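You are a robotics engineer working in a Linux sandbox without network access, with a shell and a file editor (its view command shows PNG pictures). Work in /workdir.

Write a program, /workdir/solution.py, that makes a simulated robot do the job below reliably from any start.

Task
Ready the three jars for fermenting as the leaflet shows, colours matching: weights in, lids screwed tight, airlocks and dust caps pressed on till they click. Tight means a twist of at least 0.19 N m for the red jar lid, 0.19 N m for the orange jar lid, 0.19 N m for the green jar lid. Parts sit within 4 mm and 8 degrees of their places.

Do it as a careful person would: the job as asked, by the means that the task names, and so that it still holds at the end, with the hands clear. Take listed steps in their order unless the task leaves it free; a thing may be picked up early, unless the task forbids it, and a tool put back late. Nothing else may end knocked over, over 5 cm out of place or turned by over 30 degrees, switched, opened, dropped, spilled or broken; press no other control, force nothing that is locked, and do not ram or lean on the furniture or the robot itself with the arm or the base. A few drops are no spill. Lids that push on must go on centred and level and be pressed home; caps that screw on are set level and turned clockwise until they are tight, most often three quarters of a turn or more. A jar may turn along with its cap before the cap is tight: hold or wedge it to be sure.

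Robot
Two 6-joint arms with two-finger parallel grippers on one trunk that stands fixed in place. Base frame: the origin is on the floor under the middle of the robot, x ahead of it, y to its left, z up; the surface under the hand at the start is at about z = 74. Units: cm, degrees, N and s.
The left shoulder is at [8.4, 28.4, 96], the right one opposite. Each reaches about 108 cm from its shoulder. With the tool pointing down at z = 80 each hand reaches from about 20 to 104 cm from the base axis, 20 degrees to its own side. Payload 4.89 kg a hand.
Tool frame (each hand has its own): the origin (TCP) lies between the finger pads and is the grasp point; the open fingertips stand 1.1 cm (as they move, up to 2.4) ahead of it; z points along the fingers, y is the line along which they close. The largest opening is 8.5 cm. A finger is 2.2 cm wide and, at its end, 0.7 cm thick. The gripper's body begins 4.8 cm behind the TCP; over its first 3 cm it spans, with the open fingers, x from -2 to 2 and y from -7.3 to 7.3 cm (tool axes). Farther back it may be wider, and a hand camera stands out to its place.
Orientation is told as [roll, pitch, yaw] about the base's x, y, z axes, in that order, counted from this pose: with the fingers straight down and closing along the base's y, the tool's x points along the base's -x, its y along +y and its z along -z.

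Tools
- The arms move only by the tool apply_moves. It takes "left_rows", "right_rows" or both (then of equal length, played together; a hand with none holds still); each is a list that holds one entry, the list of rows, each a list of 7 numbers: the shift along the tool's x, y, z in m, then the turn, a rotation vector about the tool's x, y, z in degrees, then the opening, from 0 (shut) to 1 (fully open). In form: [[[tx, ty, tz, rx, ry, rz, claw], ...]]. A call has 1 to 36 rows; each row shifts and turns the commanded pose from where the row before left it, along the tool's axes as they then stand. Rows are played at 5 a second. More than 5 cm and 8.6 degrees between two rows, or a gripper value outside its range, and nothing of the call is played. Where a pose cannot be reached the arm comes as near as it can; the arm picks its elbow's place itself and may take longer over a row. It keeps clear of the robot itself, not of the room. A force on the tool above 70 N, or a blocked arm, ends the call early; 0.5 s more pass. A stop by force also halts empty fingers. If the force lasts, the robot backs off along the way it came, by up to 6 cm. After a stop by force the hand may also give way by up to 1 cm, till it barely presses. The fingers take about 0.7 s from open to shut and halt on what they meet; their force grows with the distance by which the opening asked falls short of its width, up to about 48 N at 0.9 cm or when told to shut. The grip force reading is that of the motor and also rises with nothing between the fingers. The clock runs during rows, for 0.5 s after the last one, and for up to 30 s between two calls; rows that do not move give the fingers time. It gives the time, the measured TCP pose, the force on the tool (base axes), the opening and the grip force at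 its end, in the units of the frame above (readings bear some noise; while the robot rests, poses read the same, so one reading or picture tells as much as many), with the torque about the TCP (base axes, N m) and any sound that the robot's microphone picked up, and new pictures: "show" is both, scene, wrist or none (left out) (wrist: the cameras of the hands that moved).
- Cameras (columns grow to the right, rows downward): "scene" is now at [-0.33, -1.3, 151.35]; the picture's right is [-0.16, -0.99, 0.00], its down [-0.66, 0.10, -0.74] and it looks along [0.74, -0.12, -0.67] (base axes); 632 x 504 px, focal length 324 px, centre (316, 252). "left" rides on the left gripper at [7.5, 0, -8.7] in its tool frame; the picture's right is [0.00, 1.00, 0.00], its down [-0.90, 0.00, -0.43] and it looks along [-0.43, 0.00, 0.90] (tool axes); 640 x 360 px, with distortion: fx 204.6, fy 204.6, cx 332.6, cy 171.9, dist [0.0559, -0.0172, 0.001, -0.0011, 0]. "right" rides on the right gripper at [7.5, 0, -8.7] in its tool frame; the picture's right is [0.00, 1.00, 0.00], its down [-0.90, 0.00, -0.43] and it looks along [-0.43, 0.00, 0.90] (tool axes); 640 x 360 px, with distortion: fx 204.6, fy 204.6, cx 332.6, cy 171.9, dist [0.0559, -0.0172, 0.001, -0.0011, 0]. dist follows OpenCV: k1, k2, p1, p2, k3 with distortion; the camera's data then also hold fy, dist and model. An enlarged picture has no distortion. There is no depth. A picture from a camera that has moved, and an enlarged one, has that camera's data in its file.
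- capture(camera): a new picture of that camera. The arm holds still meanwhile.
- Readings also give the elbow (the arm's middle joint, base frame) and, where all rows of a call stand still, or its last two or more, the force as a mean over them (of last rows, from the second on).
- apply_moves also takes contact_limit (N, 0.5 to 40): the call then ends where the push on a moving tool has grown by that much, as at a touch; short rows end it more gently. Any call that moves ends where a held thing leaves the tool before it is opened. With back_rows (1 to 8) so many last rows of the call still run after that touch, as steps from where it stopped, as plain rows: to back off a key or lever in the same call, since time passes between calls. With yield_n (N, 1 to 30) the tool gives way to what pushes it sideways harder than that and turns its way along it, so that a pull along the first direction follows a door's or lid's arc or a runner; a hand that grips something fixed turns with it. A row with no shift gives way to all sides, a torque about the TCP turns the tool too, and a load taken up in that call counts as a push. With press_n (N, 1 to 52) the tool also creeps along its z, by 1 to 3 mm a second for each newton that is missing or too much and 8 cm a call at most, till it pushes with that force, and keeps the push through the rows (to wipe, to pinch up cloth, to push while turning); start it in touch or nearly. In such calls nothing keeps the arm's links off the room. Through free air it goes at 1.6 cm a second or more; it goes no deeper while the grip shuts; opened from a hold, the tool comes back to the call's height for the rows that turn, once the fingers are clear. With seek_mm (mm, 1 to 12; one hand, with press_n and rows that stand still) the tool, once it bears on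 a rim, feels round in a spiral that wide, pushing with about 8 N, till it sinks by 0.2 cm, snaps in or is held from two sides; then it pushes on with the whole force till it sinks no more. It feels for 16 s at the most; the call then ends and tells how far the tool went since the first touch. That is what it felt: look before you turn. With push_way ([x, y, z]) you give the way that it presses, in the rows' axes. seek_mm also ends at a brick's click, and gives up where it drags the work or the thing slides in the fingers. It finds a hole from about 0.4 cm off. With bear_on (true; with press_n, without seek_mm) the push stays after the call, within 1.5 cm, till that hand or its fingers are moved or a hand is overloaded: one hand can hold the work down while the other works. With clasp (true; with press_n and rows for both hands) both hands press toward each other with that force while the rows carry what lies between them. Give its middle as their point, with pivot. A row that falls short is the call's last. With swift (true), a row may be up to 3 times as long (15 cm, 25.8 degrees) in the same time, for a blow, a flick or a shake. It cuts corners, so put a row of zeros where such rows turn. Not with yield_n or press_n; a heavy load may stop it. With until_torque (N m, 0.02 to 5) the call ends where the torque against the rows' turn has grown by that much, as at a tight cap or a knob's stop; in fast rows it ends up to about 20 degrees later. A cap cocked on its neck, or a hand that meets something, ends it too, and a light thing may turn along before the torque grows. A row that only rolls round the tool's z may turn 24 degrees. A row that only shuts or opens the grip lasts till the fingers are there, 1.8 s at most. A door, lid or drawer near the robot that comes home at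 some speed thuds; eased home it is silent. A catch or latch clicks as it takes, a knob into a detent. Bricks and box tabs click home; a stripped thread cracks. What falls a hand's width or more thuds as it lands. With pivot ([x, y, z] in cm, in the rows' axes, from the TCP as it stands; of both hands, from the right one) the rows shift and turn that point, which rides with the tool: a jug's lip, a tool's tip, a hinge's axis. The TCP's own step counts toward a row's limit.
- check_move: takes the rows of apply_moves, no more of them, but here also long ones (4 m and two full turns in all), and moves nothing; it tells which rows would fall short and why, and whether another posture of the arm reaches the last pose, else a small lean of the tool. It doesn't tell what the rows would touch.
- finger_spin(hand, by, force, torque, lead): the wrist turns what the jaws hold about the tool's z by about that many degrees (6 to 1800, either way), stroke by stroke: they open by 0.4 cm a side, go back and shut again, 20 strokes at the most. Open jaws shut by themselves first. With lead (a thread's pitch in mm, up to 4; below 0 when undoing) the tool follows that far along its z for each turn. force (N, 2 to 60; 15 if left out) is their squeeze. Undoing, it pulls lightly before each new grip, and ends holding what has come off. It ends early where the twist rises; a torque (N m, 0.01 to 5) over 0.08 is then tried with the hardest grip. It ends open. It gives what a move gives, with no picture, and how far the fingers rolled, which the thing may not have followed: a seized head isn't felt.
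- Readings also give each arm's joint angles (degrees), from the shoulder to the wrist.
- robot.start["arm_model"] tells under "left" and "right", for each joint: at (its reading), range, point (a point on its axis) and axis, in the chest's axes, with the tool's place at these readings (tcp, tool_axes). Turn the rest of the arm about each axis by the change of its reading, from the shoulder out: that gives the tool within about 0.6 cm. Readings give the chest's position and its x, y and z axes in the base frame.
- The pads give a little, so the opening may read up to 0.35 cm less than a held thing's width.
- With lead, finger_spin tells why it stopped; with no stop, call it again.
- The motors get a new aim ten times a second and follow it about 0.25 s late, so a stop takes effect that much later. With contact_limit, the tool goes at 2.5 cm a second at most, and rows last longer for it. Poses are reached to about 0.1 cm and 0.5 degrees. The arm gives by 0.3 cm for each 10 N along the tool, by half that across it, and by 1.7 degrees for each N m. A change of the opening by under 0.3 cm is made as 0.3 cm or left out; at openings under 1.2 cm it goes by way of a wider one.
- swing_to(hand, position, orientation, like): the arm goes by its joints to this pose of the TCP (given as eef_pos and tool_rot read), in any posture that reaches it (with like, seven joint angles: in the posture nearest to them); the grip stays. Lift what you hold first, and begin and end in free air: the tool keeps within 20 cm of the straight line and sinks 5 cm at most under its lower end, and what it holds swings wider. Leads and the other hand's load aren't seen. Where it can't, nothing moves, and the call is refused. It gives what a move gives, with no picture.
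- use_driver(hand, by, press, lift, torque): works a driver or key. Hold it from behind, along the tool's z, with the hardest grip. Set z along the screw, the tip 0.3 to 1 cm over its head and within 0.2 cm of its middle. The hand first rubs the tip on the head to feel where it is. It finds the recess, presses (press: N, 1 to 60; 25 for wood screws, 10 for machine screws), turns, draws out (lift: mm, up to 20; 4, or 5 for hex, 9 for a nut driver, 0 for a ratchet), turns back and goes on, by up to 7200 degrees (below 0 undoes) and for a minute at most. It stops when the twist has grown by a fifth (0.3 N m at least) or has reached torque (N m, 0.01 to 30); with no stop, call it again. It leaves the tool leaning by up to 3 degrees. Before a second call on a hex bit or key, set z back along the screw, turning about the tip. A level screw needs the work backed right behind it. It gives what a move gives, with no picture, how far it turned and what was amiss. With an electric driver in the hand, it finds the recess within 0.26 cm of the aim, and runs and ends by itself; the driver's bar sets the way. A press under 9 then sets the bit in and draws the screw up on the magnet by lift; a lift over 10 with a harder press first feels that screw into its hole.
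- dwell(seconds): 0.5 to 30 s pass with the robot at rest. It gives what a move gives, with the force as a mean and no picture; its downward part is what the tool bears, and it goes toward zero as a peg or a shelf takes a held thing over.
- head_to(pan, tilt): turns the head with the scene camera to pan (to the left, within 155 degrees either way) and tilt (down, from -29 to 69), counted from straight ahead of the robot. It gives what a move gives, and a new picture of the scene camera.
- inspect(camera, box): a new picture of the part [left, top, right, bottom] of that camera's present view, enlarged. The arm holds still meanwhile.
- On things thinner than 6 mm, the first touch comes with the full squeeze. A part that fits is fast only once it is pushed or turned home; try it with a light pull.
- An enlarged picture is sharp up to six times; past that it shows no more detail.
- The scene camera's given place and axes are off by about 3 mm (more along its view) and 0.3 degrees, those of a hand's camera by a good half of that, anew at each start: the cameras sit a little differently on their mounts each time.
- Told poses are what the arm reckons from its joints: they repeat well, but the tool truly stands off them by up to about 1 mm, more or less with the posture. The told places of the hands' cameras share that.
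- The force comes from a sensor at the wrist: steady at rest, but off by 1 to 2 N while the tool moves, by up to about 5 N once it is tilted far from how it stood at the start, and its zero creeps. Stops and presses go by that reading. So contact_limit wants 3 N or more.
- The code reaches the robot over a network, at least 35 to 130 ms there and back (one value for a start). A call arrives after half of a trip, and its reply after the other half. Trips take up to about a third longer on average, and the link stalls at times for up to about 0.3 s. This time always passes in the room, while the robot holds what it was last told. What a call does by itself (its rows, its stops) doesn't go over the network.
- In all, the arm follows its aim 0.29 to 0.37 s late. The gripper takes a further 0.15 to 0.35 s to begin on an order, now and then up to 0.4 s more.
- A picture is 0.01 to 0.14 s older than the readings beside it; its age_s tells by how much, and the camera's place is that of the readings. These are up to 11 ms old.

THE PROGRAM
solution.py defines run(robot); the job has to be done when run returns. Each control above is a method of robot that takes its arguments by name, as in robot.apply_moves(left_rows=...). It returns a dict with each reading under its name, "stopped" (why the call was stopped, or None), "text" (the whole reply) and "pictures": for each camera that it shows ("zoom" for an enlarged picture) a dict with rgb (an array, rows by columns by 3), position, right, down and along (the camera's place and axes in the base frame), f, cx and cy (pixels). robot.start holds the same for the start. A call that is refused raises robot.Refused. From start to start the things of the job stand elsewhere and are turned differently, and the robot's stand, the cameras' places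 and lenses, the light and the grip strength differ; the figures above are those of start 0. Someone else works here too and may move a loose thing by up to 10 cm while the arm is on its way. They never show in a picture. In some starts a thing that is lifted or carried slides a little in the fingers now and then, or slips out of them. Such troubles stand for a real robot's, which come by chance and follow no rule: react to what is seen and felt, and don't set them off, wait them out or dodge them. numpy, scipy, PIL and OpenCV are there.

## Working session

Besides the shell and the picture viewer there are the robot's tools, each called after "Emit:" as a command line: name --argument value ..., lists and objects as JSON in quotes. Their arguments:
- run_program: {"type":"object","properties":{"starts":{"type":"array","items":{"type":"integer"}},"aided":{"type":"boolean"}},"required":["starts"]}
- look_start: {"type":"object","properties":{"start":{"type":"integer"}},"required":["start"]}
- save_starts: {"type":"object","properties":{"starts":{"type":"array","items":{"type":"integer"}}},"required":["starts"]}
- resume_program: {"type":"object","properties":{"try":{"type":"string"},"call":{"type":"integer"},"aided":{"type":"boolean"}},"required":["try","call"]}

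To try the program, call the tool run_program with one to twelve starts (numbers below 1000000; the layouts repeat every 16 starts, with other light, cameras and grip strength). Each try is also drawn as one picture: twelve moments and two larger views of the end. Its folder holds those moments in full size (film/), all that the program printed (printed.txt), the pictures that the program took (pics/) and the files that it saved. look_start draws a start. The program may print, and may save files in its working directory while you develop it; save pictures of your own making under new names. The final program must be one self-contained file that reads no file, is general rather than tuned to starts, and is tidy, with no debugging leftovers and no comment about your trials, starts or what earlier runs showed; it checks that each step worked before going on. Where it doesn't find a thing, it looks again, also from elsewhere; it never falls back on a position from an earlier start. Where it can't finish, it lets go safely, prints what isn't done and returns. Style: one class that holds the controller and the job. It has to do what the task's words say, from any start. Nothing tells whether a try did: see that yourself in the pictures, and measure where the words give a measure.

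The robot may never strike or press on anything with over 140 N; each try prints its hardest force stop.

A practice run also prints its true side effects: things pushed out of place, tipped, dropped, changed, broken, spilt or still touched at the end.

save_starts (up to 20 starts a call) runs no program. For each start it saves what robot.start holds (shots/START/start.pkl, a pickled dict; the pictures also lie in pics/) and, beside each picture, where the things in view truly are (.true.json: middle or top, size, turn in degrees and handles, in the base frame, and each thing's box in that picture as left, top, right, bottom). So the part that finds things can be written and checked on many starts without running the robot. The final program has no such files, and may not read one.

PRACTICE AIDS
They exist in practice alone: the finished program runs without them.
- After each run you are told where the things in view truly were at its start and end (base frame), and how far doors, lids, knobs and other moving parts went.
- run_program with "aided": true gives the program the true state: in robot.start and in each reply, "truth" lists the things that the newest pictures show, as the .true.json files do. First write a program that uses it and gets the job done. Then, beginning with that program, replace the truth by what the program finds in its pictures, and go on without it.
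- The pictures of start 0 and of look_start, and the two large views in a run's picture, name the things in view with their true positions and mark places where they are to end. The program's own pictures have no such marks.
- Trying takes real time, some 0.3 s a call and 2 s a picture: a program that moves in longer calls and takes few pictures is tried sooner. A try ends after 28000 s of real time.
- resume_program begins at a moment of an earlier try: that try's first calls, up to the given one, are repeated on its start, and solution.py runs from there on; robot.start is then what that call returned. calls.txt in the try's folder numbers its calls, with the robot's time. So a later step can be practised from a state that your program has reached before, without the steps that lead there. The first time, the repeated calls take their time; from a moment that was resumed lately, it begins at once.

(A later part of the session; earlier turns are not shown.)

```bash
cd /workdir && ls && cat build.sh && wc -l src/*.py && tail -60 runs/032_start128/log.txt | cut -c1-220
```

```text
bench.py
build.sh
dev.py
e1.py
e10.py
e11.py
e12.py
e13.py
e14.py
e15.py
e16.py
e17.py
e2.py
e3.py
e4.py
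e5.py
e6.py
e7.py
e8.py
e9.py
ed.py
elib.py
final_v1.py
fl.py
lay.py
lg.sh
main.py
mc.py
mont.py
o1.txt
o2.txt
pics
pr.sh
runs
shots
sim.py
solution.py
src
start0
t1.py
t10.py
t11.py
t12.py
t13.py
t14.py
t15.py
t16.py
t17.py
t18.py
t19.py
t2.py
t20.py
t21.py
t22.py
t23.py
t24.py
t3.py
t4.py
t5.py
t6.py
t7.py
t8.py
t9.py
u.py
v
vf.py
cat src/a_base.py src/b_see.py src/c_plan.py src/d_move.py src/e_job.py > main.py
if [ "$1" = final ]; then cp main.py solution.py; else cat main.py dev.py $@ > solution.py; fi
python -c "import solution"
  454 src/a_base.py
  355 src/b_see.py
  333 src/c_plan.py
  103 src/d_move.py
  475 src/e_job.py
 1720 total
ADVANCE jar call 118
TAKE red jar [105.14  14.68  79.25] left [104.7   14.79  82.3  -15.    30.  ] open 8.3 cost 8.7 direct True
  #119 t202.3 travel l n26 [104.86  14.69  87.73 -15.35  29.7 ] F [0.1, 0.2, -0.1] M [-0.01, -0.06, -0.02] w 8.32 0.1  
  fit29 z25 refind red jar q0.15 d[-0.02  0.33 -0.01] err [-4.58  5.9   0.04] tilt 0.0/0 
  fit30 z25 refind red jar q0.24 d[-0.01  0.23  0.  ] err [-2.7   3.39  0.05] tilt 0.0/0 
  fit31 z26 search red jar q0.92 d[-0.28  0.15 -0.04] err [-0.04  0.02  0.01] tilt 0.0/0 
  fit32 z27 refind red jar q1.02 d[-0.01  0.03  0.02] err [-0.05  0.05  0.07] tilt 0.0/0 
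  fit33 z27 refind red jar q1.02 d[-0.23  0.13  0.01] err [-0.03  0.04  0.06] tilt 0.0/0 
PRINT Trying again: the red jar doesn't lie as the grasp was planned.
  #124 t209.8 travel l n22 [ 47.87  53.92 107.87  -0.1    0.1 ] F [0.5, 0.0, -0.6] M [0.02, 0.07, -0.01] w 8.32 0.1  
ADVANCE jar call 127
  #128 t215.2 travel l n21 [ 103.73   15.29   94.19 -225.    -44.8 ] F [-1.0, 0.5, 0.3] M [0.05, -0.11, 0.08] w 8.32 0.2  
  fit34 z31 search red jar q0.88 d[0.06 0.02 0.03] err [ 0.1  -0.07  0.08] tilt 0.0/0 
PRINT Trying again: no hand can get at the red jar.
  #130 t220.2 travel l n21 [ 47.9   53.92 107.78  -0.     0.2 ] F [0.9, 0.0, -0.3] M [0.01, 0.13, 0.0] w 8.32 0.0  
ADVANCE jar call 133
  #134 t225.5 travel l n21 [ 103.87   15.08   94.16 -224.9   -44.9 ] F [-0.7, 0.6, 1.0] M [0.1, -0.05, 0.06] w 8.32 0.0  
  fit35 z35 search red jar q0.89 d[-0.02  0.12  0.02] err [ 0.12 -0.1   0.07] tilt 0.0/0 
PRINT Trying again: no hand can get at the red jar.
  #136 t230.6 travel l n21 [ 47.96  54.05 107.92   0.1   -0.1 ] F [0.6, 0.1, -0.4] M [0.01, 0.09, -0.01] w 8.32 0.0  
ADVANCE jar call 139
  #140 t235.9 travel l n21 [ 103.8    14.97   94.18 -225.12  -44.8 ] F [-0.5, 0.2, 0.3] M [0.08, -0.07, 0.07] w 8.32 0.0  
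  fit36 z39 search red jar q0.88 d[-0.06  0.11  0.03] err [ 0.1  -0.08  0.08] tilt 0.0/0 
PRINT Trying again: no hand can get at the red jar.
  #142 t240.9 travel l n21 [ 47.89  53.98 107.95   0.2    0.1 ] F [0.3, -0.1, -0.3] M [0.03, 0.05, 0.0] w 8.32 0.0  
ADVANCE jar call 145
  #146 t246.2 travel l n21 [ 103.68   14.85   94.21 -225.21  -44.9 ] F [-1.2, -0.3, 1.5] M [0.21, -0.08, 0.15] w 8.32 0.1  
  fit37 z43 search red jar q0.90 d[ 0.05 -0.02  0.03] err [ 0.1  -0.11  0.08] tilt 0.0/0 
PRINT Trying again: no hand can get at the red jar.
  #148 t251.2 travel l n21 [ 47.88  53.99 107.72   0.1    0.3 ] F [-0.1, 0.3, -0.3] M [-0.03, -0.01, 0.01] w 8.32 0.1  
ADVANCE jar call 151
  #152 t256.5 travel l n21 [ 103.75   14.91   94.18 -225.25  -44.9 ] F [-0.6, 0.3, 0.9] M [0.1, -0.06, 0.07] w 8.32 0.0  
  fit38 z47 search red jar q0.89 d[ 0.03 -0.01  0.03] err [ 0.12 -0.09  0.08] tilt 0.0/0 
PRINT Trying again: no hand can get at the red jar.
  #154 t261.6 travel l n21 [ 47.8   53.82 107.86   0.3    0.3 ] F [0.3, 0.4, 0.0] M [-0.04, 0.04, 0.0] w 8.32 0.1  
ADVANCE jar call 157
  #158 t267.0 travel l n21 [ 103.73   14.86   93.99 -225.04  -44.9 ] F [-0.8, 0.3, 0.7] M [0.1, -0.07, 0.08] w 8.32 0.0  
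  fit39 z51 search red jar q0.90 d[ 0.02 -0.03  0.03] err [ 0.11 -0.08  0.08] tilt 0.0/0 
PRINT Trying again: no hand can get at the red jar.
  #160 t272.0 travel l n21 [ 48.01  54.09 107.97   0.2   -0.1 ] F [0.0, 0.7, -0.3] M [-0.09, 0.0, 0.0] w 8.32 0.0  
ADVANCE jar call 163
  #164 t277.3 travel l n21 [ 103.69   14.82   94.14 -225.29  -44.7 ] F [-0.7, 0.4, 0.6] M [0.07, -0.08, 0.06] w 8.32 0.0  
  fit40 z55 search red jar q0.91 d[-0.08  0.05  0.02] err [ 0.12 -0.1   0.07] tilt 0.0/0 
PRINT Trying again: no hand can get at the red jar.
  #166 t282.4 travel l n21 [ 47.92  54.04 107.81   0.    -0.  ] F [0.2, 0.1, -0.5] M [-0.01, 0.04, 0.0] w 8.32 0.1  
ADVANCE jar call 169
  #170 t287.8 travel l n21 [ 103.86   15.07   94.19 -225.1   -45.  ] F [-1.1, 0.1, 0.5] M [0.09, -0.13, 0.13] w 8.32 0.1  
  fit41 z59 search red jar q0.87 d[0.06 0.03 0.02] err [ 0.12 -0.09  0.07] tilt 0.0/0 
PRINT Trying again: no hand can get at the red jar.
  #172 t292.8 travel l n21 [ 47.89  53.91 107.99   0.3    0.2 ] F [0.3, 0.0, -0.4] M [0.01, 0.05, 0.01] w 8.32 0.0  
ADVANCE jar call 175
  #176 t298.1 travel l n21 [ 103.66   14.92   93.89 -225.2   -44.6 ] F [-0.4, 0.3, 0.3] M [0.06, -0.07, 0.06] w 8.32 0.1  
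  fit42 z63 search red jar q0.89 d[-0.01 -0.02  0.03] err [ 0.1  -0.08  0.08] tilt 0.0/0 
PRINT Trying again: no hand can get at the red jar.
  #178 t303.1 travel l n21 [ 47.91  53.87 107.8   -0.     0.3 ] F [0.5, 0.0, -0.4] M [0.0, 0.09, 0.0] w 8.32 0.0  
ADVANCE jar call 181
  #182 t308.5 travel l n21 [ 103.79   15.08   94.02 -225.    -44.7 ] F [-1.1, 0.1, 0.8] M [0.13, -0.1, 0.11] w 8.32 0.0  
  fit43 z67 search red jar q0.86 d[ 0.07 -0.    0.03] err [ 0.12 -0.12  0.08] tilt 0.0/0 
PRINT Giving up: no hand can get at the red jar. Not done: red jar, red lid, orange lid, green lid, red cap, orange cap, green cap, red airlock, orange airlock, green airlock, first weight, second weight, third weight.
  #184 t313.5 travel l n21 [ 47.96  54.13 107.83  -0.1    0.1 ] F [0.1, -0.1, -0.7] M [0.01, 0.02, 0.01] w 8.32 0.0  
```

```bash
cd /workdir && cat src/a_base.py
```

```text
"""Readies three jars for fermenting: jars into the holder, weights, lids, airlocks, dust caps.

Units are cm, degrees and newtons, in the base frame. A tool pose is [x, y, z, yaw, tilt]: the
fingers always close along a level line, and a positive tilt puts the hand camera underneath.
"""
import re
from contextlib import suppress
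from functools import cache
from itertools import product
from types import SimpleNamespace as Record

import cv2
import numpy as np
from scipy.ndimage import gaussian_filter1d, maximum_filter1d
from scipy.sparse.csgraph import dijkstra
from scipy.spatial.transform import Rotation

TABLE = 74.0
X, Y, UP = np.eye(3)
DOWNWARD = np.diag([-1.0, 1.0, -1.0])
SIDES = {"left": -1, "right": 1}
COLOURS = ("red", "orange", "green")
STAGES = ("jar", "weight", "lid", "airlock", "cap")
PUSH_FITS = ("airlock", "cap")
ARM_BASE = np.array([6.0, 42.0, 96.02])
UPPER_ARM, FOREARM, WRIST_ASIDE, WRIST_LINK, TOOL_LENGTH = 42.5, 39.2, 13.4, 10.0, 24.21
ELBOW, FINGER = np.array([13.0, 42.0, 13.0]), 2.2
CAMERA_PLACE, CAMERA_SIGHT = np.array([7.5, 0, -8.7]), np.array([-0.43, 0, 0.903])
CAMERA_AXES = np.transpose([Y, np.cross(CAMERA_SIGHT, Y), CAMERA_SIGHT])
PAD_EDGES = [((0.94, 4.53, -2.3), (0.94, 4.53, 0.3)), ((0.94, 5.06, -2.3), (0.94, 5.06, -0.1)),
             ((0.94, 4.53, -2.48), (0.94, 5.06, -2.48)), ((0.94, 4.53, 1.01), (0.94, 5.06, 1.01)),
             ((-1.06, 4.26, -2.3), (-1.06, 4.26, 0.2))]
PARKED = {"left": np.array([48.0, 54, 108, 0, 0]), "right": np.array([48.0, -58, 108, 0, 0])}
YAWS = np.arange(-180.0, 180, 15)
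TILTS = np.arange(-60.0, 61, 15)

# The parts are round. layers: (low, high, radius there, radius there, paint), from the foot up;
# hollow: height and radius of the recess underneath; rims: (height, radius) of the sharp edges;
# grips: for each lean of the axis at which the part can rest, the grip's height and width, and
# how far the fingertips reach past it; seat: height of the mounted part's foot over the table;
# entry: how far it goes into or onto the part below; tilts: the least, best and greatest tilt of
# the tool for mounting it.
SHAPES = {
    "jar": Record(
        layers=[(0.3, 8.5, 2.75, 2.75, "glass"), (9.1, 10.5, 2.48, 2.48, "glass"),
                (0.4, 7.6, 2.38, 2.38, "colour")],
        rims=[(10.5, 2.48), (10.5, 2.24), (7.6, 2.26)],
        radius=2.75, height=10.5, hollow=(0, 0), seat=0.8, entry=2.0, tilts=(-65, 0, 65),
        grips={0: (7.5, 5.5, 1.1), 90: (6.0, 5.5, 1.1)}),
    "weight": Record(
        layers=[(0.0, 0.7, 2.05, 2.05, "colour"), (0.7, 2.2, 0.7, 0.7, "colour")],
        rims=[(0.1, 2.05), (0.7, 2.05), (2.17, 0.6)],
        radius=2.05, height=2.2, hollow=(0, 0), seat=8.4, entry=2.9, tilts=(-4, 0, 4),
        grips={0: (1.9, 1.4, 0.4), 134: (0.6, 4.1, 0.4)}),
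    "lid": Record(
        layers=[(0.0, 1.6, 2.9, 2.9, "colour"), (1.6, 1.9, 0.94, 0.94, "black")],
        rims=[(0.04, 2.89), (1.6, 2.89), (1.6, 0.94), (1.87, 0.94), (0.0, 2.53), (1.3, 2.53)],
        radius=2.9, height=1.9, hollow=(1.3, 2.53), seat=10.05, entry=1.25, tilts=(-50, 0, 50),
        grips={0: (1.0, 5.76, 0.65), 90: (1.15, 5.76, 0.6), 180: (0.7, 5.76, 0.8)}),
    "airlock": Record(
        layers=[(3.0, 6.9, 1.6, 1.6, "glass"), (3.0, 5.55, 0.8, 0.8, "pale"),
                (0.0, 0.9, 0.4, 0.4, "colour"), (0.9, 1.8, 0.89, 0.89, "colour"),
                (1.8, 2.6, 0.89, 1.59, "colour"), (2.6, 3.0, 1.59, 1.59, "colour")],
        rims=[(0.04, 0.34), (0.9, 0.89), (2.6, 1.59), (3.0, 1.6), (6.9, 1.59)],
        radius=1.6, height=6.9, hollow=(0, 0), seat=11.0, entry=0.95, tilts=(25, 45, 95),
        grips={0: (4.6, 3.18, 1.1), 90: (4.6, 3.18, 1.1)}),
    "cap": Record(
        layers=[(0.0, 1.4, 1.95, 1.95, "colour")],
        rims=[(0.06, 1.95), (1.36, 1.92), (0.0, 1.68), (1.0, 1.68)],
        radius=1.95, height=1.4, hollow=(1.0, 1.68), seat=16.9, entry=1.0, tilts=(-50, 0, 50),
        grips={0: (0.9, 3.9, 0.6), 90: (1.05, 3.9, 0.55), 180: (0.6, 3.9, 0.7)}),
}
HOLDER = np.array([26.0, 8.4, 2.8])
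RACK = np.array([19.0, 5.0, 1.55])
RACK_HOLES = np.array([(x, 0, 0.65) for x in (-6.8, 0, 6.8)])
POCKETS = {"red": -8.5, "orange": 0.0, "green": 8.5}
POCKET_RADIUS, WEB = 2.88, 3.1
TIGHT = 0.28  # N m: the 0.19 that is asked for, with a margin for the sensor's noise
SNUG = 0.4  # N m: the limit of a last short turn, in which the jar may turn along

# Hues as (log red/green, log blue/green), once the picture is balanced on the table top.
TABLE_RGB = np.array([72.0, 95.0, 128.0])
HUES = [("table", -0.28, 0.30), ("glass", -0.13, 0.13), ("white", -0.02, 0.0),
        ("wood", 0.26, -0.38), ("red", 1.15, 0.03), ("red", 0.75, 0.25),
        ("orange", 0.52, -0.72), ("orange", 0.62, -0.5), ("green", -0.8, -0.56),
        ("green", -0.4, -0.62), ("pale red", 0.28, 0.09), ("pale orange", 0.2, -0.13),
        ("pale green", -0.35, -0.1)]
TINTS = [name for name, _, _ in HUES] + ["black", "known"]


def turn(axis, degrees):
    """Rotation matrix, or a stack of them, about an axis."""
    return Rotation.from_rotvec(np.multiply.outer(degrees, axis), degrees=True).as_matrix()


def wrap(degrees):
    return (degrees + 180) % 360 - 180


def length(vectors):
    return np.sqrt(np.square(vectors).sum(-1))


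def heading(vector):
    return np.degrees(np.arctan2(vector[1], vector[0]))


def copy_of(thing, **changes):
    return Record(**{**vars(thing), **changes})


def circle(height, radius, count=48):
    """Points and tangents of a circle round the z axis."""
    angles = np.linspace(0, 2 * np.pi, count, endpoint=False)
    spokes = np.stack([np.cos(angles), np.sin(angles), 0 * angles], -1)
    return radius * spokes + height * UP, np.cross(UP, spokes)


def line(start, end, count):
    """Points and tangents of a straight edge, without its very ends."""
    points = np.linspace(start, end, count + 2)[1:-1]
    return points, np.tile((end - start) / length(end - start), (count, 1))


def corners(thing):
    """The corners of a box-shaped thing, the lower four first."""
    ring = [(-0.5, -0.5), (0.5, -0.5), (0.5, 0.5), (-0.5, 0.5)]
    unit = np.array([(x, y, z) for z in (0, 1) for x, y in ring])
    return thing.pos + (unit * thing.size) @ thing.rot.T


def middle(thing):
    height = SHAPES[thing.kind].height if thing.kind in SHAPES else thing.size[2]
    return thing.pos + thing.rot[:, 2] * height / 2


def extents(thing):
    """Half the size of the box along the base's axes that encloses a thing."""
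    if thing.kind not in SHAPES:
        return np.abs(thing.rot) @ thing.size / 2
    shape, axis = SHAPES[thing.kind], np.minimum(np.abs(thing.rot[:, 2]), 1)
    return axis * shape.height / 2 + np.sqrt(1 - axis ** 2) * shape.radius


def distance(thing, points):
    """Signed distance from points to the cylinder or box that encloses a thing."""
    local = (points - middle(thing)) @ thing.rot
    if thing.kind in SHAPES:
        shape = SHAPES[thing.kind]
        over = [np.hypot(local[..., 0], local[..., 1]) - shape.radius,
                np.abs(local[..., 2]) - shape.height / 2]
    else:
        over = [np.abs(local[..., i]) - thing.size[i] / 2 for i in range(3)]
    outside = np.sqrt(sum(np.maximum(part, 0) ** 2 for part in over))
    return outside + np.minimum(np.maximum.reduce(over), 0)


def opaque_at(thing, points):
    """Which points lie inside the thing's opaque matter."""
    if thing.kind not in SHAPES:
        return distance(thing, points) < -0.02
    shape, local = SHAPES[thing.kind], (points - thing.pos) @ thing.rot
    radius, height = np.hypot(local[..., 0], local[..., 1]), local[..., 2]
    inside = np.any([radius < np.interp(height, (low, high), (below, above), 0, 0) - 0.04
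                     for low, high, below, above, paint in shape.layers if paint != "glass"], 0)
    solid = (height > shape.hollow[0]) | (radius > shape.hollow[1])
    return inside & solid & (height < shape.height - 0.05)


def outline(thing, eye):
    """Points and tangents of a thing's edges and of its contour as seen from the eye."""
    if thing.kind in SHAPES:
        shape = SHAPES[thing.kind]
        seen_from = (eye - thing.pos) @ thing.rot
        edges = [circle(height, radius, int(20 * radius) + 8) for height, radius in shape.rims]
        for low, high, below, above, _ in shape.layers:
            level = below + (above - below) * (seen_from[2] - low) / (high - low)
            if abs(level) < length(seen_from[:2]):
                half = np.degrees(np.arccos(level / length(seen_from[:2])))
                for spoke in turn(UP, heading(seen_from) + np.array([-half, half])) @ X:
                    edges.append(line(below * spoke + low * UP, above * spoke + high * UP,
                                      min(2 + int(3 * (high - low)), 14)))
    else:
        box = corners(copy_of(thing, pos=0, rot=np.eye(3)))
        edges = [line(box[level + i], box[level + (i + 1) % 4], int(thing.size[i % 2] * (1 + level / 4)))
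                 for level in (0, 4) for i in range(4)]
        if thing.kind == "holder":
            points, tangents = circle(thing.size[2], POCKET_RADIUS)
            edges += [(points + offset * X, tangents) for offset in POCKETS.values()]
    points, tangents = (np.concatenate(column) for column in zip(*edges))
    return thing.pos + points @ thing.rot.T, tangents @ thing.rot.T


def project(view, points):
    """Pixel places of points in an undistorted picture."""
    local = (points - view.eye) @ view.axes
    return view.centre + view.focal * local[..., :2] / np.maximum(local[..., 2:], 0.5)


def lift(view, pixels, height):
    """Where the rays through pixels meet a level plane."""
    flat = (np.asarray(pixels, float) - view.centre) / view.focal
    rays = flat @ view.axes[:, :2].T + view.axes[:, 2]
    return view.eye + rays * (height - view.eye[2]) / np.minimum(rays[..., 2:], -0.02)


def disc(radius):
    return cv2.getStructuringElement(cv2.MORPH_ELLIPSE, (2 * radius + 1,) * 2)


def fill(image, pixels, value):
    """Paints the convex hull of the pixels."""
    hull = cv2.convexHull(np.round(16 * np.clip(pixels, -9999, 9999)).astype(np.int32))
    cv2.fillConvexPoly(image, hull, value, shift=4)


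def hulls(thing):
    """(paint, points) for each convex piece of a thing, in drawing order."""
    if thing.kind not in SHAPES:
        return [("colour", corners(thing))]
    return [(paint, thing.pos + np.concatenate([circle(low, below, 24)[0],
                                                circle(high, above, 24)[0]]) @ thing.rot.T)
            for low, high, below, above, paint in SHAPES[thing.kind].layers]


def surface(*things):
    """Points that span the things."""
    return np.concatenate([points for thing in things for _, points in hulls(thing)])


def resting(thing, place, yaw, lean):
    """The part as it rests on the table with its middle over a place."""
    shape = SHAPES[thing.kind]
    rot = turn(UP, yaw) @ turn(Y, lean)
    rested = copy_of(thing, pos=np.append(place[:2], 0) - rot[:, 2] * shape.height / 2, rot=rot)
    rested.pos[2] = TABLE + (rested.pos[2] - surface(rested)[:, 2].min() if lean else 0)
    return rested


def tip_reach(width):
    """How far the fingertips stand ahead of the TCP at an opening."""
    return np.sqrt(5.75 ** 2 - (width / 2 - 0.57) ** 2) - 3.3


def frames(poses):
    """The tool's axes at a pose, or at each of many."""
    return turn(UP, poses[..., 3]) @ turn(Y, -poses[..., 4]) @ DOWNWARD


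def moved(poses, shift):
    """Poses shifted without turning."""
    shift = np.asarray(shift, float)
    return poses + np.concatenate([shift, 0 * shift[..., :2]], -1)


def arm(hand, poses):
    """For each pose: the reach to spare (below 0 if the arm can't take the pose), the yaw counted
    within the last joint's range, and balls (x, y, z, radius) that enclose wrist and forearm."""
    side, rot = SIDES[hand], frames(poses)
    base = ARM_BASE * (1, -side, 1)
    wrist = poses[:, :3] - TOOL_LENGTH * rot[..., 2] - base
    span = np.maximum(length(wrist[:, :2]), WRIST_ASIDE)
    swing = heading(wrist.T) - side * np.degrees(np.arcsin(WRIST_ASIDE / span))
    ahead, across = turn(UP, swing) @ X, turn(UP, swing) @ Y
    link = np.cross(rot[..., 2], across)
    bend = length(link)
    link /= bend[:, None] + 1e-9
    end = wrist - WRIST_LINK * link - side * WRIST_ASIDE * across
    spare = UPPER_ARM + FOREARM - length(end)
    cosine = (length(end) ** 2 + UPPER_ARM ** 2 - FOREARM ** 2) / (2 * UPPER_ARM * length(end))
    rise = np.arctan2(end[:, 2], (end * ahead).sum(1)) + np.arccos(np.clip(cosine, -1, 1))
    elbow = UPPER_ARM * (np.cos(rise)[:, None] * ahead + np.sin(rise)[:, None] * UP)
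    rolled_out = (rot[..., 0] * link).sum(1) > np.cos(np.radians(7))
    folded_back = side * (rot[..., 2] * across).sum(1) < -0.81
    spare[rolled_out | folded_back | (bend < 0.4) | (span < 36)] = -1
    joint = wrist - WRIST_LINK * link
    centres = [wrist, joint, (joint + end) / 2, *(end + (elbow - end) * t for t in (0, 0.2, 0.4, 0.6))]
    balls = np.insert(np.stack(centres, 1) + base, 3, 6.0, axis=2)
    return spare - 0.4, swing + wrap(poses[:, 3] - swing), balls


def gripper_balls(width):
    """Balls (x, y, z, radius) that enclose the gripper and its camera, in the tool's axes."""
    half, tip = width / 2, tip_reach(width)
    side = [(x, half + 0.33, tip - 0.33, 0.33) for x in (-0.4, 0.4)]
    side += [(x, half + 0.33, tip - back, 0.33) for x in (-0.8, 0.8) for back in (0.75, 1.5, 2.3, 3.2)]
    side += [(x, half + 0.85, tip - back, 0.48) for x in (-0.35, 0.35) for back in (1.1, 2, 2.9, 3.7)]
    links = [*np.linspace((half + 2.2, tip - 5.1), (6.1, -6.6 - 0.28 * width), 4),
             *np.linspace((half + 1.1, tip - 4.4), (1.5, -7), 3)]
    side += [(x, y, z, 1.0) for x in (-1, 1) for y, z in links]
    side += [(0, 1.5, -6.8, 2), (0, 4.2, -9.3, 2.2), (7.7, 0.7, -9.5, 1.5), (8.4, 0.7, -10.7, 1.5)]
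    body = [(0, 0, z, 4.1) for z in (-11, -14, -17, -20)] + [(-3.8, 0, -10, 2.5), (5.8, 0, -12, 1.6)]
    return np.array(side + [(x, -y, z, radius) for x, y, z, radius in side] + body)


def load_balls(load):
    """Points all over a held part, as balls without size, in the tool's axes."""
    points = [circle(height, np.interp(height, (low, high), (below, above)), 12)[0]
              for low, high, below, above, _ in SHAPES[load.kind].layers
              for height in np.linspace(low, high, 2 + int((high - low) / 2))]
    return np.insert(load.pos + np.concatenate(points) @ load.rot.T, 3, 0, axis=1)


def clearance(hand, poses, width, load, obstacles, low=0.0):
    """For each pose, how far arm, gripper and load keep from the obstacles (up to 3 cm).

    It is below 0 also for a pose out of reach, or where anything is less than low over the table.
    """
    spare, _, links = arm(hand, poses)
    gaps = np.where(spare < 0, -1.0, 3.0)
    valid = np.flatnonzero(spare >= 0)
    if not len(valid):
        return gaps
    balls = gripper_balls(width)
    if load is not None:
        balls = np.concatenate([balls, load_balls(load)])
    centres = poses[valid, None, :3] + balls[:, :3] @ np.swapaxes(frames(poses[valid]), 1, 2)
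    centres = np.concatenate([centres, links[valid, :, :3]], 1)
    radii = np.concatenate([balls[:, 3], links[0, :, 3]])
    x, y, bottoms = centres[..., 0].copy(), centres[..., 1].copy(), centres[..., 2] - radii
    gaps[valid] = np.minimum(3, bottoms[:, radii > 0.5].min(1) - TABLE)
    gaps[valid[bottoms.min(1) < TABLE + np.broadcast_to(low, len(poses))[valid] - 0.05]] = -1
    for thing in obstacles:
        centre, extent = middle(thing), extents(thing) + 3
        rows, columns = np.nonzero((bottoms < centre[2] + extent[2])
                                   & (np.abs(x - centre[0]) < extent[0] + radii)
                                   & (np.abs(y - centre[1]) < extent[1] + radii))
        if len(rows):
            np.minimum.at(gaps, valid[rows], distance(thing, centres[rows, columns]) - radii[columns])
    return gaps


def in_tool(thing, pos, rot):
    """A thing's pose in the axes of a tool."""
    return copy_of(thing, pos=(thing.pos - pos) @ rot, rot=rot.T @ thing.rot)


def in_base(load, pos, rot):
    """A held thing's pose in the base frame."""
    return copy_of(load, pos=pos + rot @ load.pos, rot=rot @ load.rot)


def attitude(load):
    """The tilt of the tool at which a held part stands upright."""
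    return np.degrees(np.arctan2(-load.rot[0, 2], -load.rot[2, 2]))


def lean_of(thing):
    """0 for a part that stands, 90 for one on its side, more for one that is upside down."""
    lean = np.degrees(np.arccos(np.clip(thing.rot[2, 2], -1, 1)))
    return min(SHAPES[thing.kind].grips, key=lambda rest: abs(rest - lean))


def grip_on(part):
    """Height and width of the grip on a resting part, and how far the fingertips reach past."""
    return SHAPES[part.kind].grips[lean_of(part)]


def setting_down(load):
    """The tool's tilt and the part's lean for putting a held part down: an airlock on its side,
    the others upright if that can be, else so that they tip upright or can be taken afresh."""
    upright = attitude(load)
    if abs(load.rot[1, 2]) > 0.8:
        return 0, 90
    if load.kind != "airlock" and -67 < upright < (67 if load.kind == "jar" else 52):
        return upright, 0
    lean = 90 if load.kind in ("airlock", "jar") or abs(upright) > 110 else abs(upright) - 45
    return upright - np.copysign(lean, upright), lean


def kindred(colour):
    """The tints in which a colour can show under glare or in shade, the palest last."""
    return ("orange", "wood", "pale orange") if colour in ("orange", "wood") else (colour, "pale " + colour)


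def gains(colour):
    """How much each tint of a pixel speaks for each paint of a thing of this colour."""
    kin, pale = dict.fromkeys(kindred(colour), 0.5), kindred(colour)[-1]
    votes = {
        "around": (0, {colour: -1.2}),
        "glass": (0, {"glass": 0.5, "white": 0.5, pale: 0.5, colour: -0.5}),
        "pale": (0, {"table": -1, "glass": 0.3, "white": 0.5, pale: 1, colour: -0.5}),
        "black": (0.5, {"known": 0, "black": 1, colour: -1}),
        "colour": (-0.5, {"table": -1, "white": 0, "black": 0, "known": 0, **kin, colour: 1}),
    }
    return {paint: np.float32([table.get(tint, other) for tint in TINTS])
            for paint, (other, table) in votes.items()}


def match_paints(view, tints, thing, roam):
    """Slides a thing's painted silhouette over the tints by up to roam pixels.

    Gives the best gain, the gain of a perfect match (both in cm2) and the thing moved there.
    """
    pieces = [(paint, project(view, points)) for paint, points in hulls(thing)]
    scale = view.focal / max((middle(thing) - view.eye) @ view.axes[:, 2], 3)
    cell = 0.15 if thing.kind in SHAPES else 0.3
    step, border, spare = scale * cell, round(0.6 / cell), int(roam / (scale * cell)) + 2
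    pixels = np.concatenate([piece for _, piece in pieces])
    origin = pixels.min(0) - step * border
    size = np.minimum(np.ptp(pixels, axis=0) / step, 300).astype(int) + 2 * border + 1
    votes = gains(thing.colour)
    stencil = np.zeros(size[::-1], np.uint8)
    for paint, piece in pieces:
        fill(stencil, (piece - origin) / step, list(votes).index(paint) + 1)
    stencil[(cv2.dilate(stencil, disc(border)) > 0) & (stencil == 0)] = 1
    window = cv2.warpAffine(tints, np.column_stack([step * np.eye(2), origin - step * spare]),
                            (size + 2 * spare).tolist(), borderValue=TINTS.index("known"),
                            flags=cv2.INTER_NEAREST | cv2.WARP_INVERSE_MAP)
    total = sum(cv2.matchTemplate(vote[window], np.float32(stencil == number), cv2.TM_CCORR)
                for number, vote in enumerate(votes.values(), 1) if (stencil == number).any())
    _, gain, _, best = cv2.minMaxLoc(total)
    centre = middle(thing)
    found = lift(view, project(view, centre) + step * (np.array(best) - spare), centre[2])
    return gain * cell ** 2, (stencil > 2).sum() * cell ** 2, copy_of(thing, pos=thing.pos + found - centre)


def match_edges(view, points, tangents, motions, done):
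    """Finds the blend of small motions that lays a model's edges on those of the picture.

    Each motion has the size that is to be expected of it, and done tells how much of it has been
    made before. Gives the blend and the share of the points that then lie on an edge.
    """
    pixels = project(view, points)
    along = project(view, points + 0.01 * tangents) - pixels
    normals = along[:, ::-1] * (1, -1) / (length(along)[:, None] + 1e-9)
    slopes = 100 * np.stack([((project(view, points + 0.01 * motion) - pixels) * normals).sum(-1)
                             for motion in motions], -1)
    sharp = max(0.8, 0.03 * view.focal / np.mean((points - view.eye) @ view.axes[:, 2]))
    reach = int(np.clip(3 * length(slopes).max(), 10, 120))
    offsets = np.arange(-2 * reach, 2 * reach + 1) / 2
    probes = np.float32(pixels[:, None] + offsets[:, None] * normals[:, None])
    profile = cv2.remap(view.shades, probes, None, cv2.INTER_CUBIC, borderMode=cv2.BORDER_REPLICATE)
    contrast = length(np.gradient(gaussian_filter1d(profile, 1.5, axis=1), 0.5, axis=1))
    edges = (contrast == maximum_filter1d(contrast, 7, axis=1)) * contrast ** 2 / (contrast ** 2 + 9)
    blend = np.zeros(len(motions))
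    if not done.any():
        chance = np.random.default_rng(0)
        nearness = gaussian_filter1d(edges, 3 * sharp, axis=1) * 7.5 * sharp
        trials = chance.normal(size=(5000, len(motions))) * np.linspace(0, 1.6, 5000)[:, None]
        for _ in range(4):
            columns = np.clip(np.rint(2 * (trials @ slopes.T + reach)).astype(int), 0, 4 * reach)
            merit = nearness[np.arange(len(points)), columns].mean(1) - 0.01 * length(trials) ** 2
            best = trials[np.argsort(-merit)[:60]]
            a, b, c = chance.choice(best, (3, 1500))
            trials = np.concatenate([best, a + (b - c) * chance.normal(size=(1500, 1))])
        blend = best[0]
    for spread in sharp * np.array([2, 2, 1.5, 1.5, 1, 1, 1, 1]):
        pull = edges * np.exp(-0.5 * ((offsets - (slopes @ blend)[:, None]) / spread) ** 2)
        share = pull / (pull.sum(1, keepdims=True) + 0.2) * 40 / (len(points) * sharp ** 2)
        blend = np.linalg.solve(slopes.T * share.sum(1) @ slopes + np.eye(len(motions)),
                                slopes.T @ (share @ offsets) - done)
    close = np.abs(offsets - (slopes @ blend)[:, None]) < 1.5 * sharp
    return blend, (edges * close).max(1).mean()
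```

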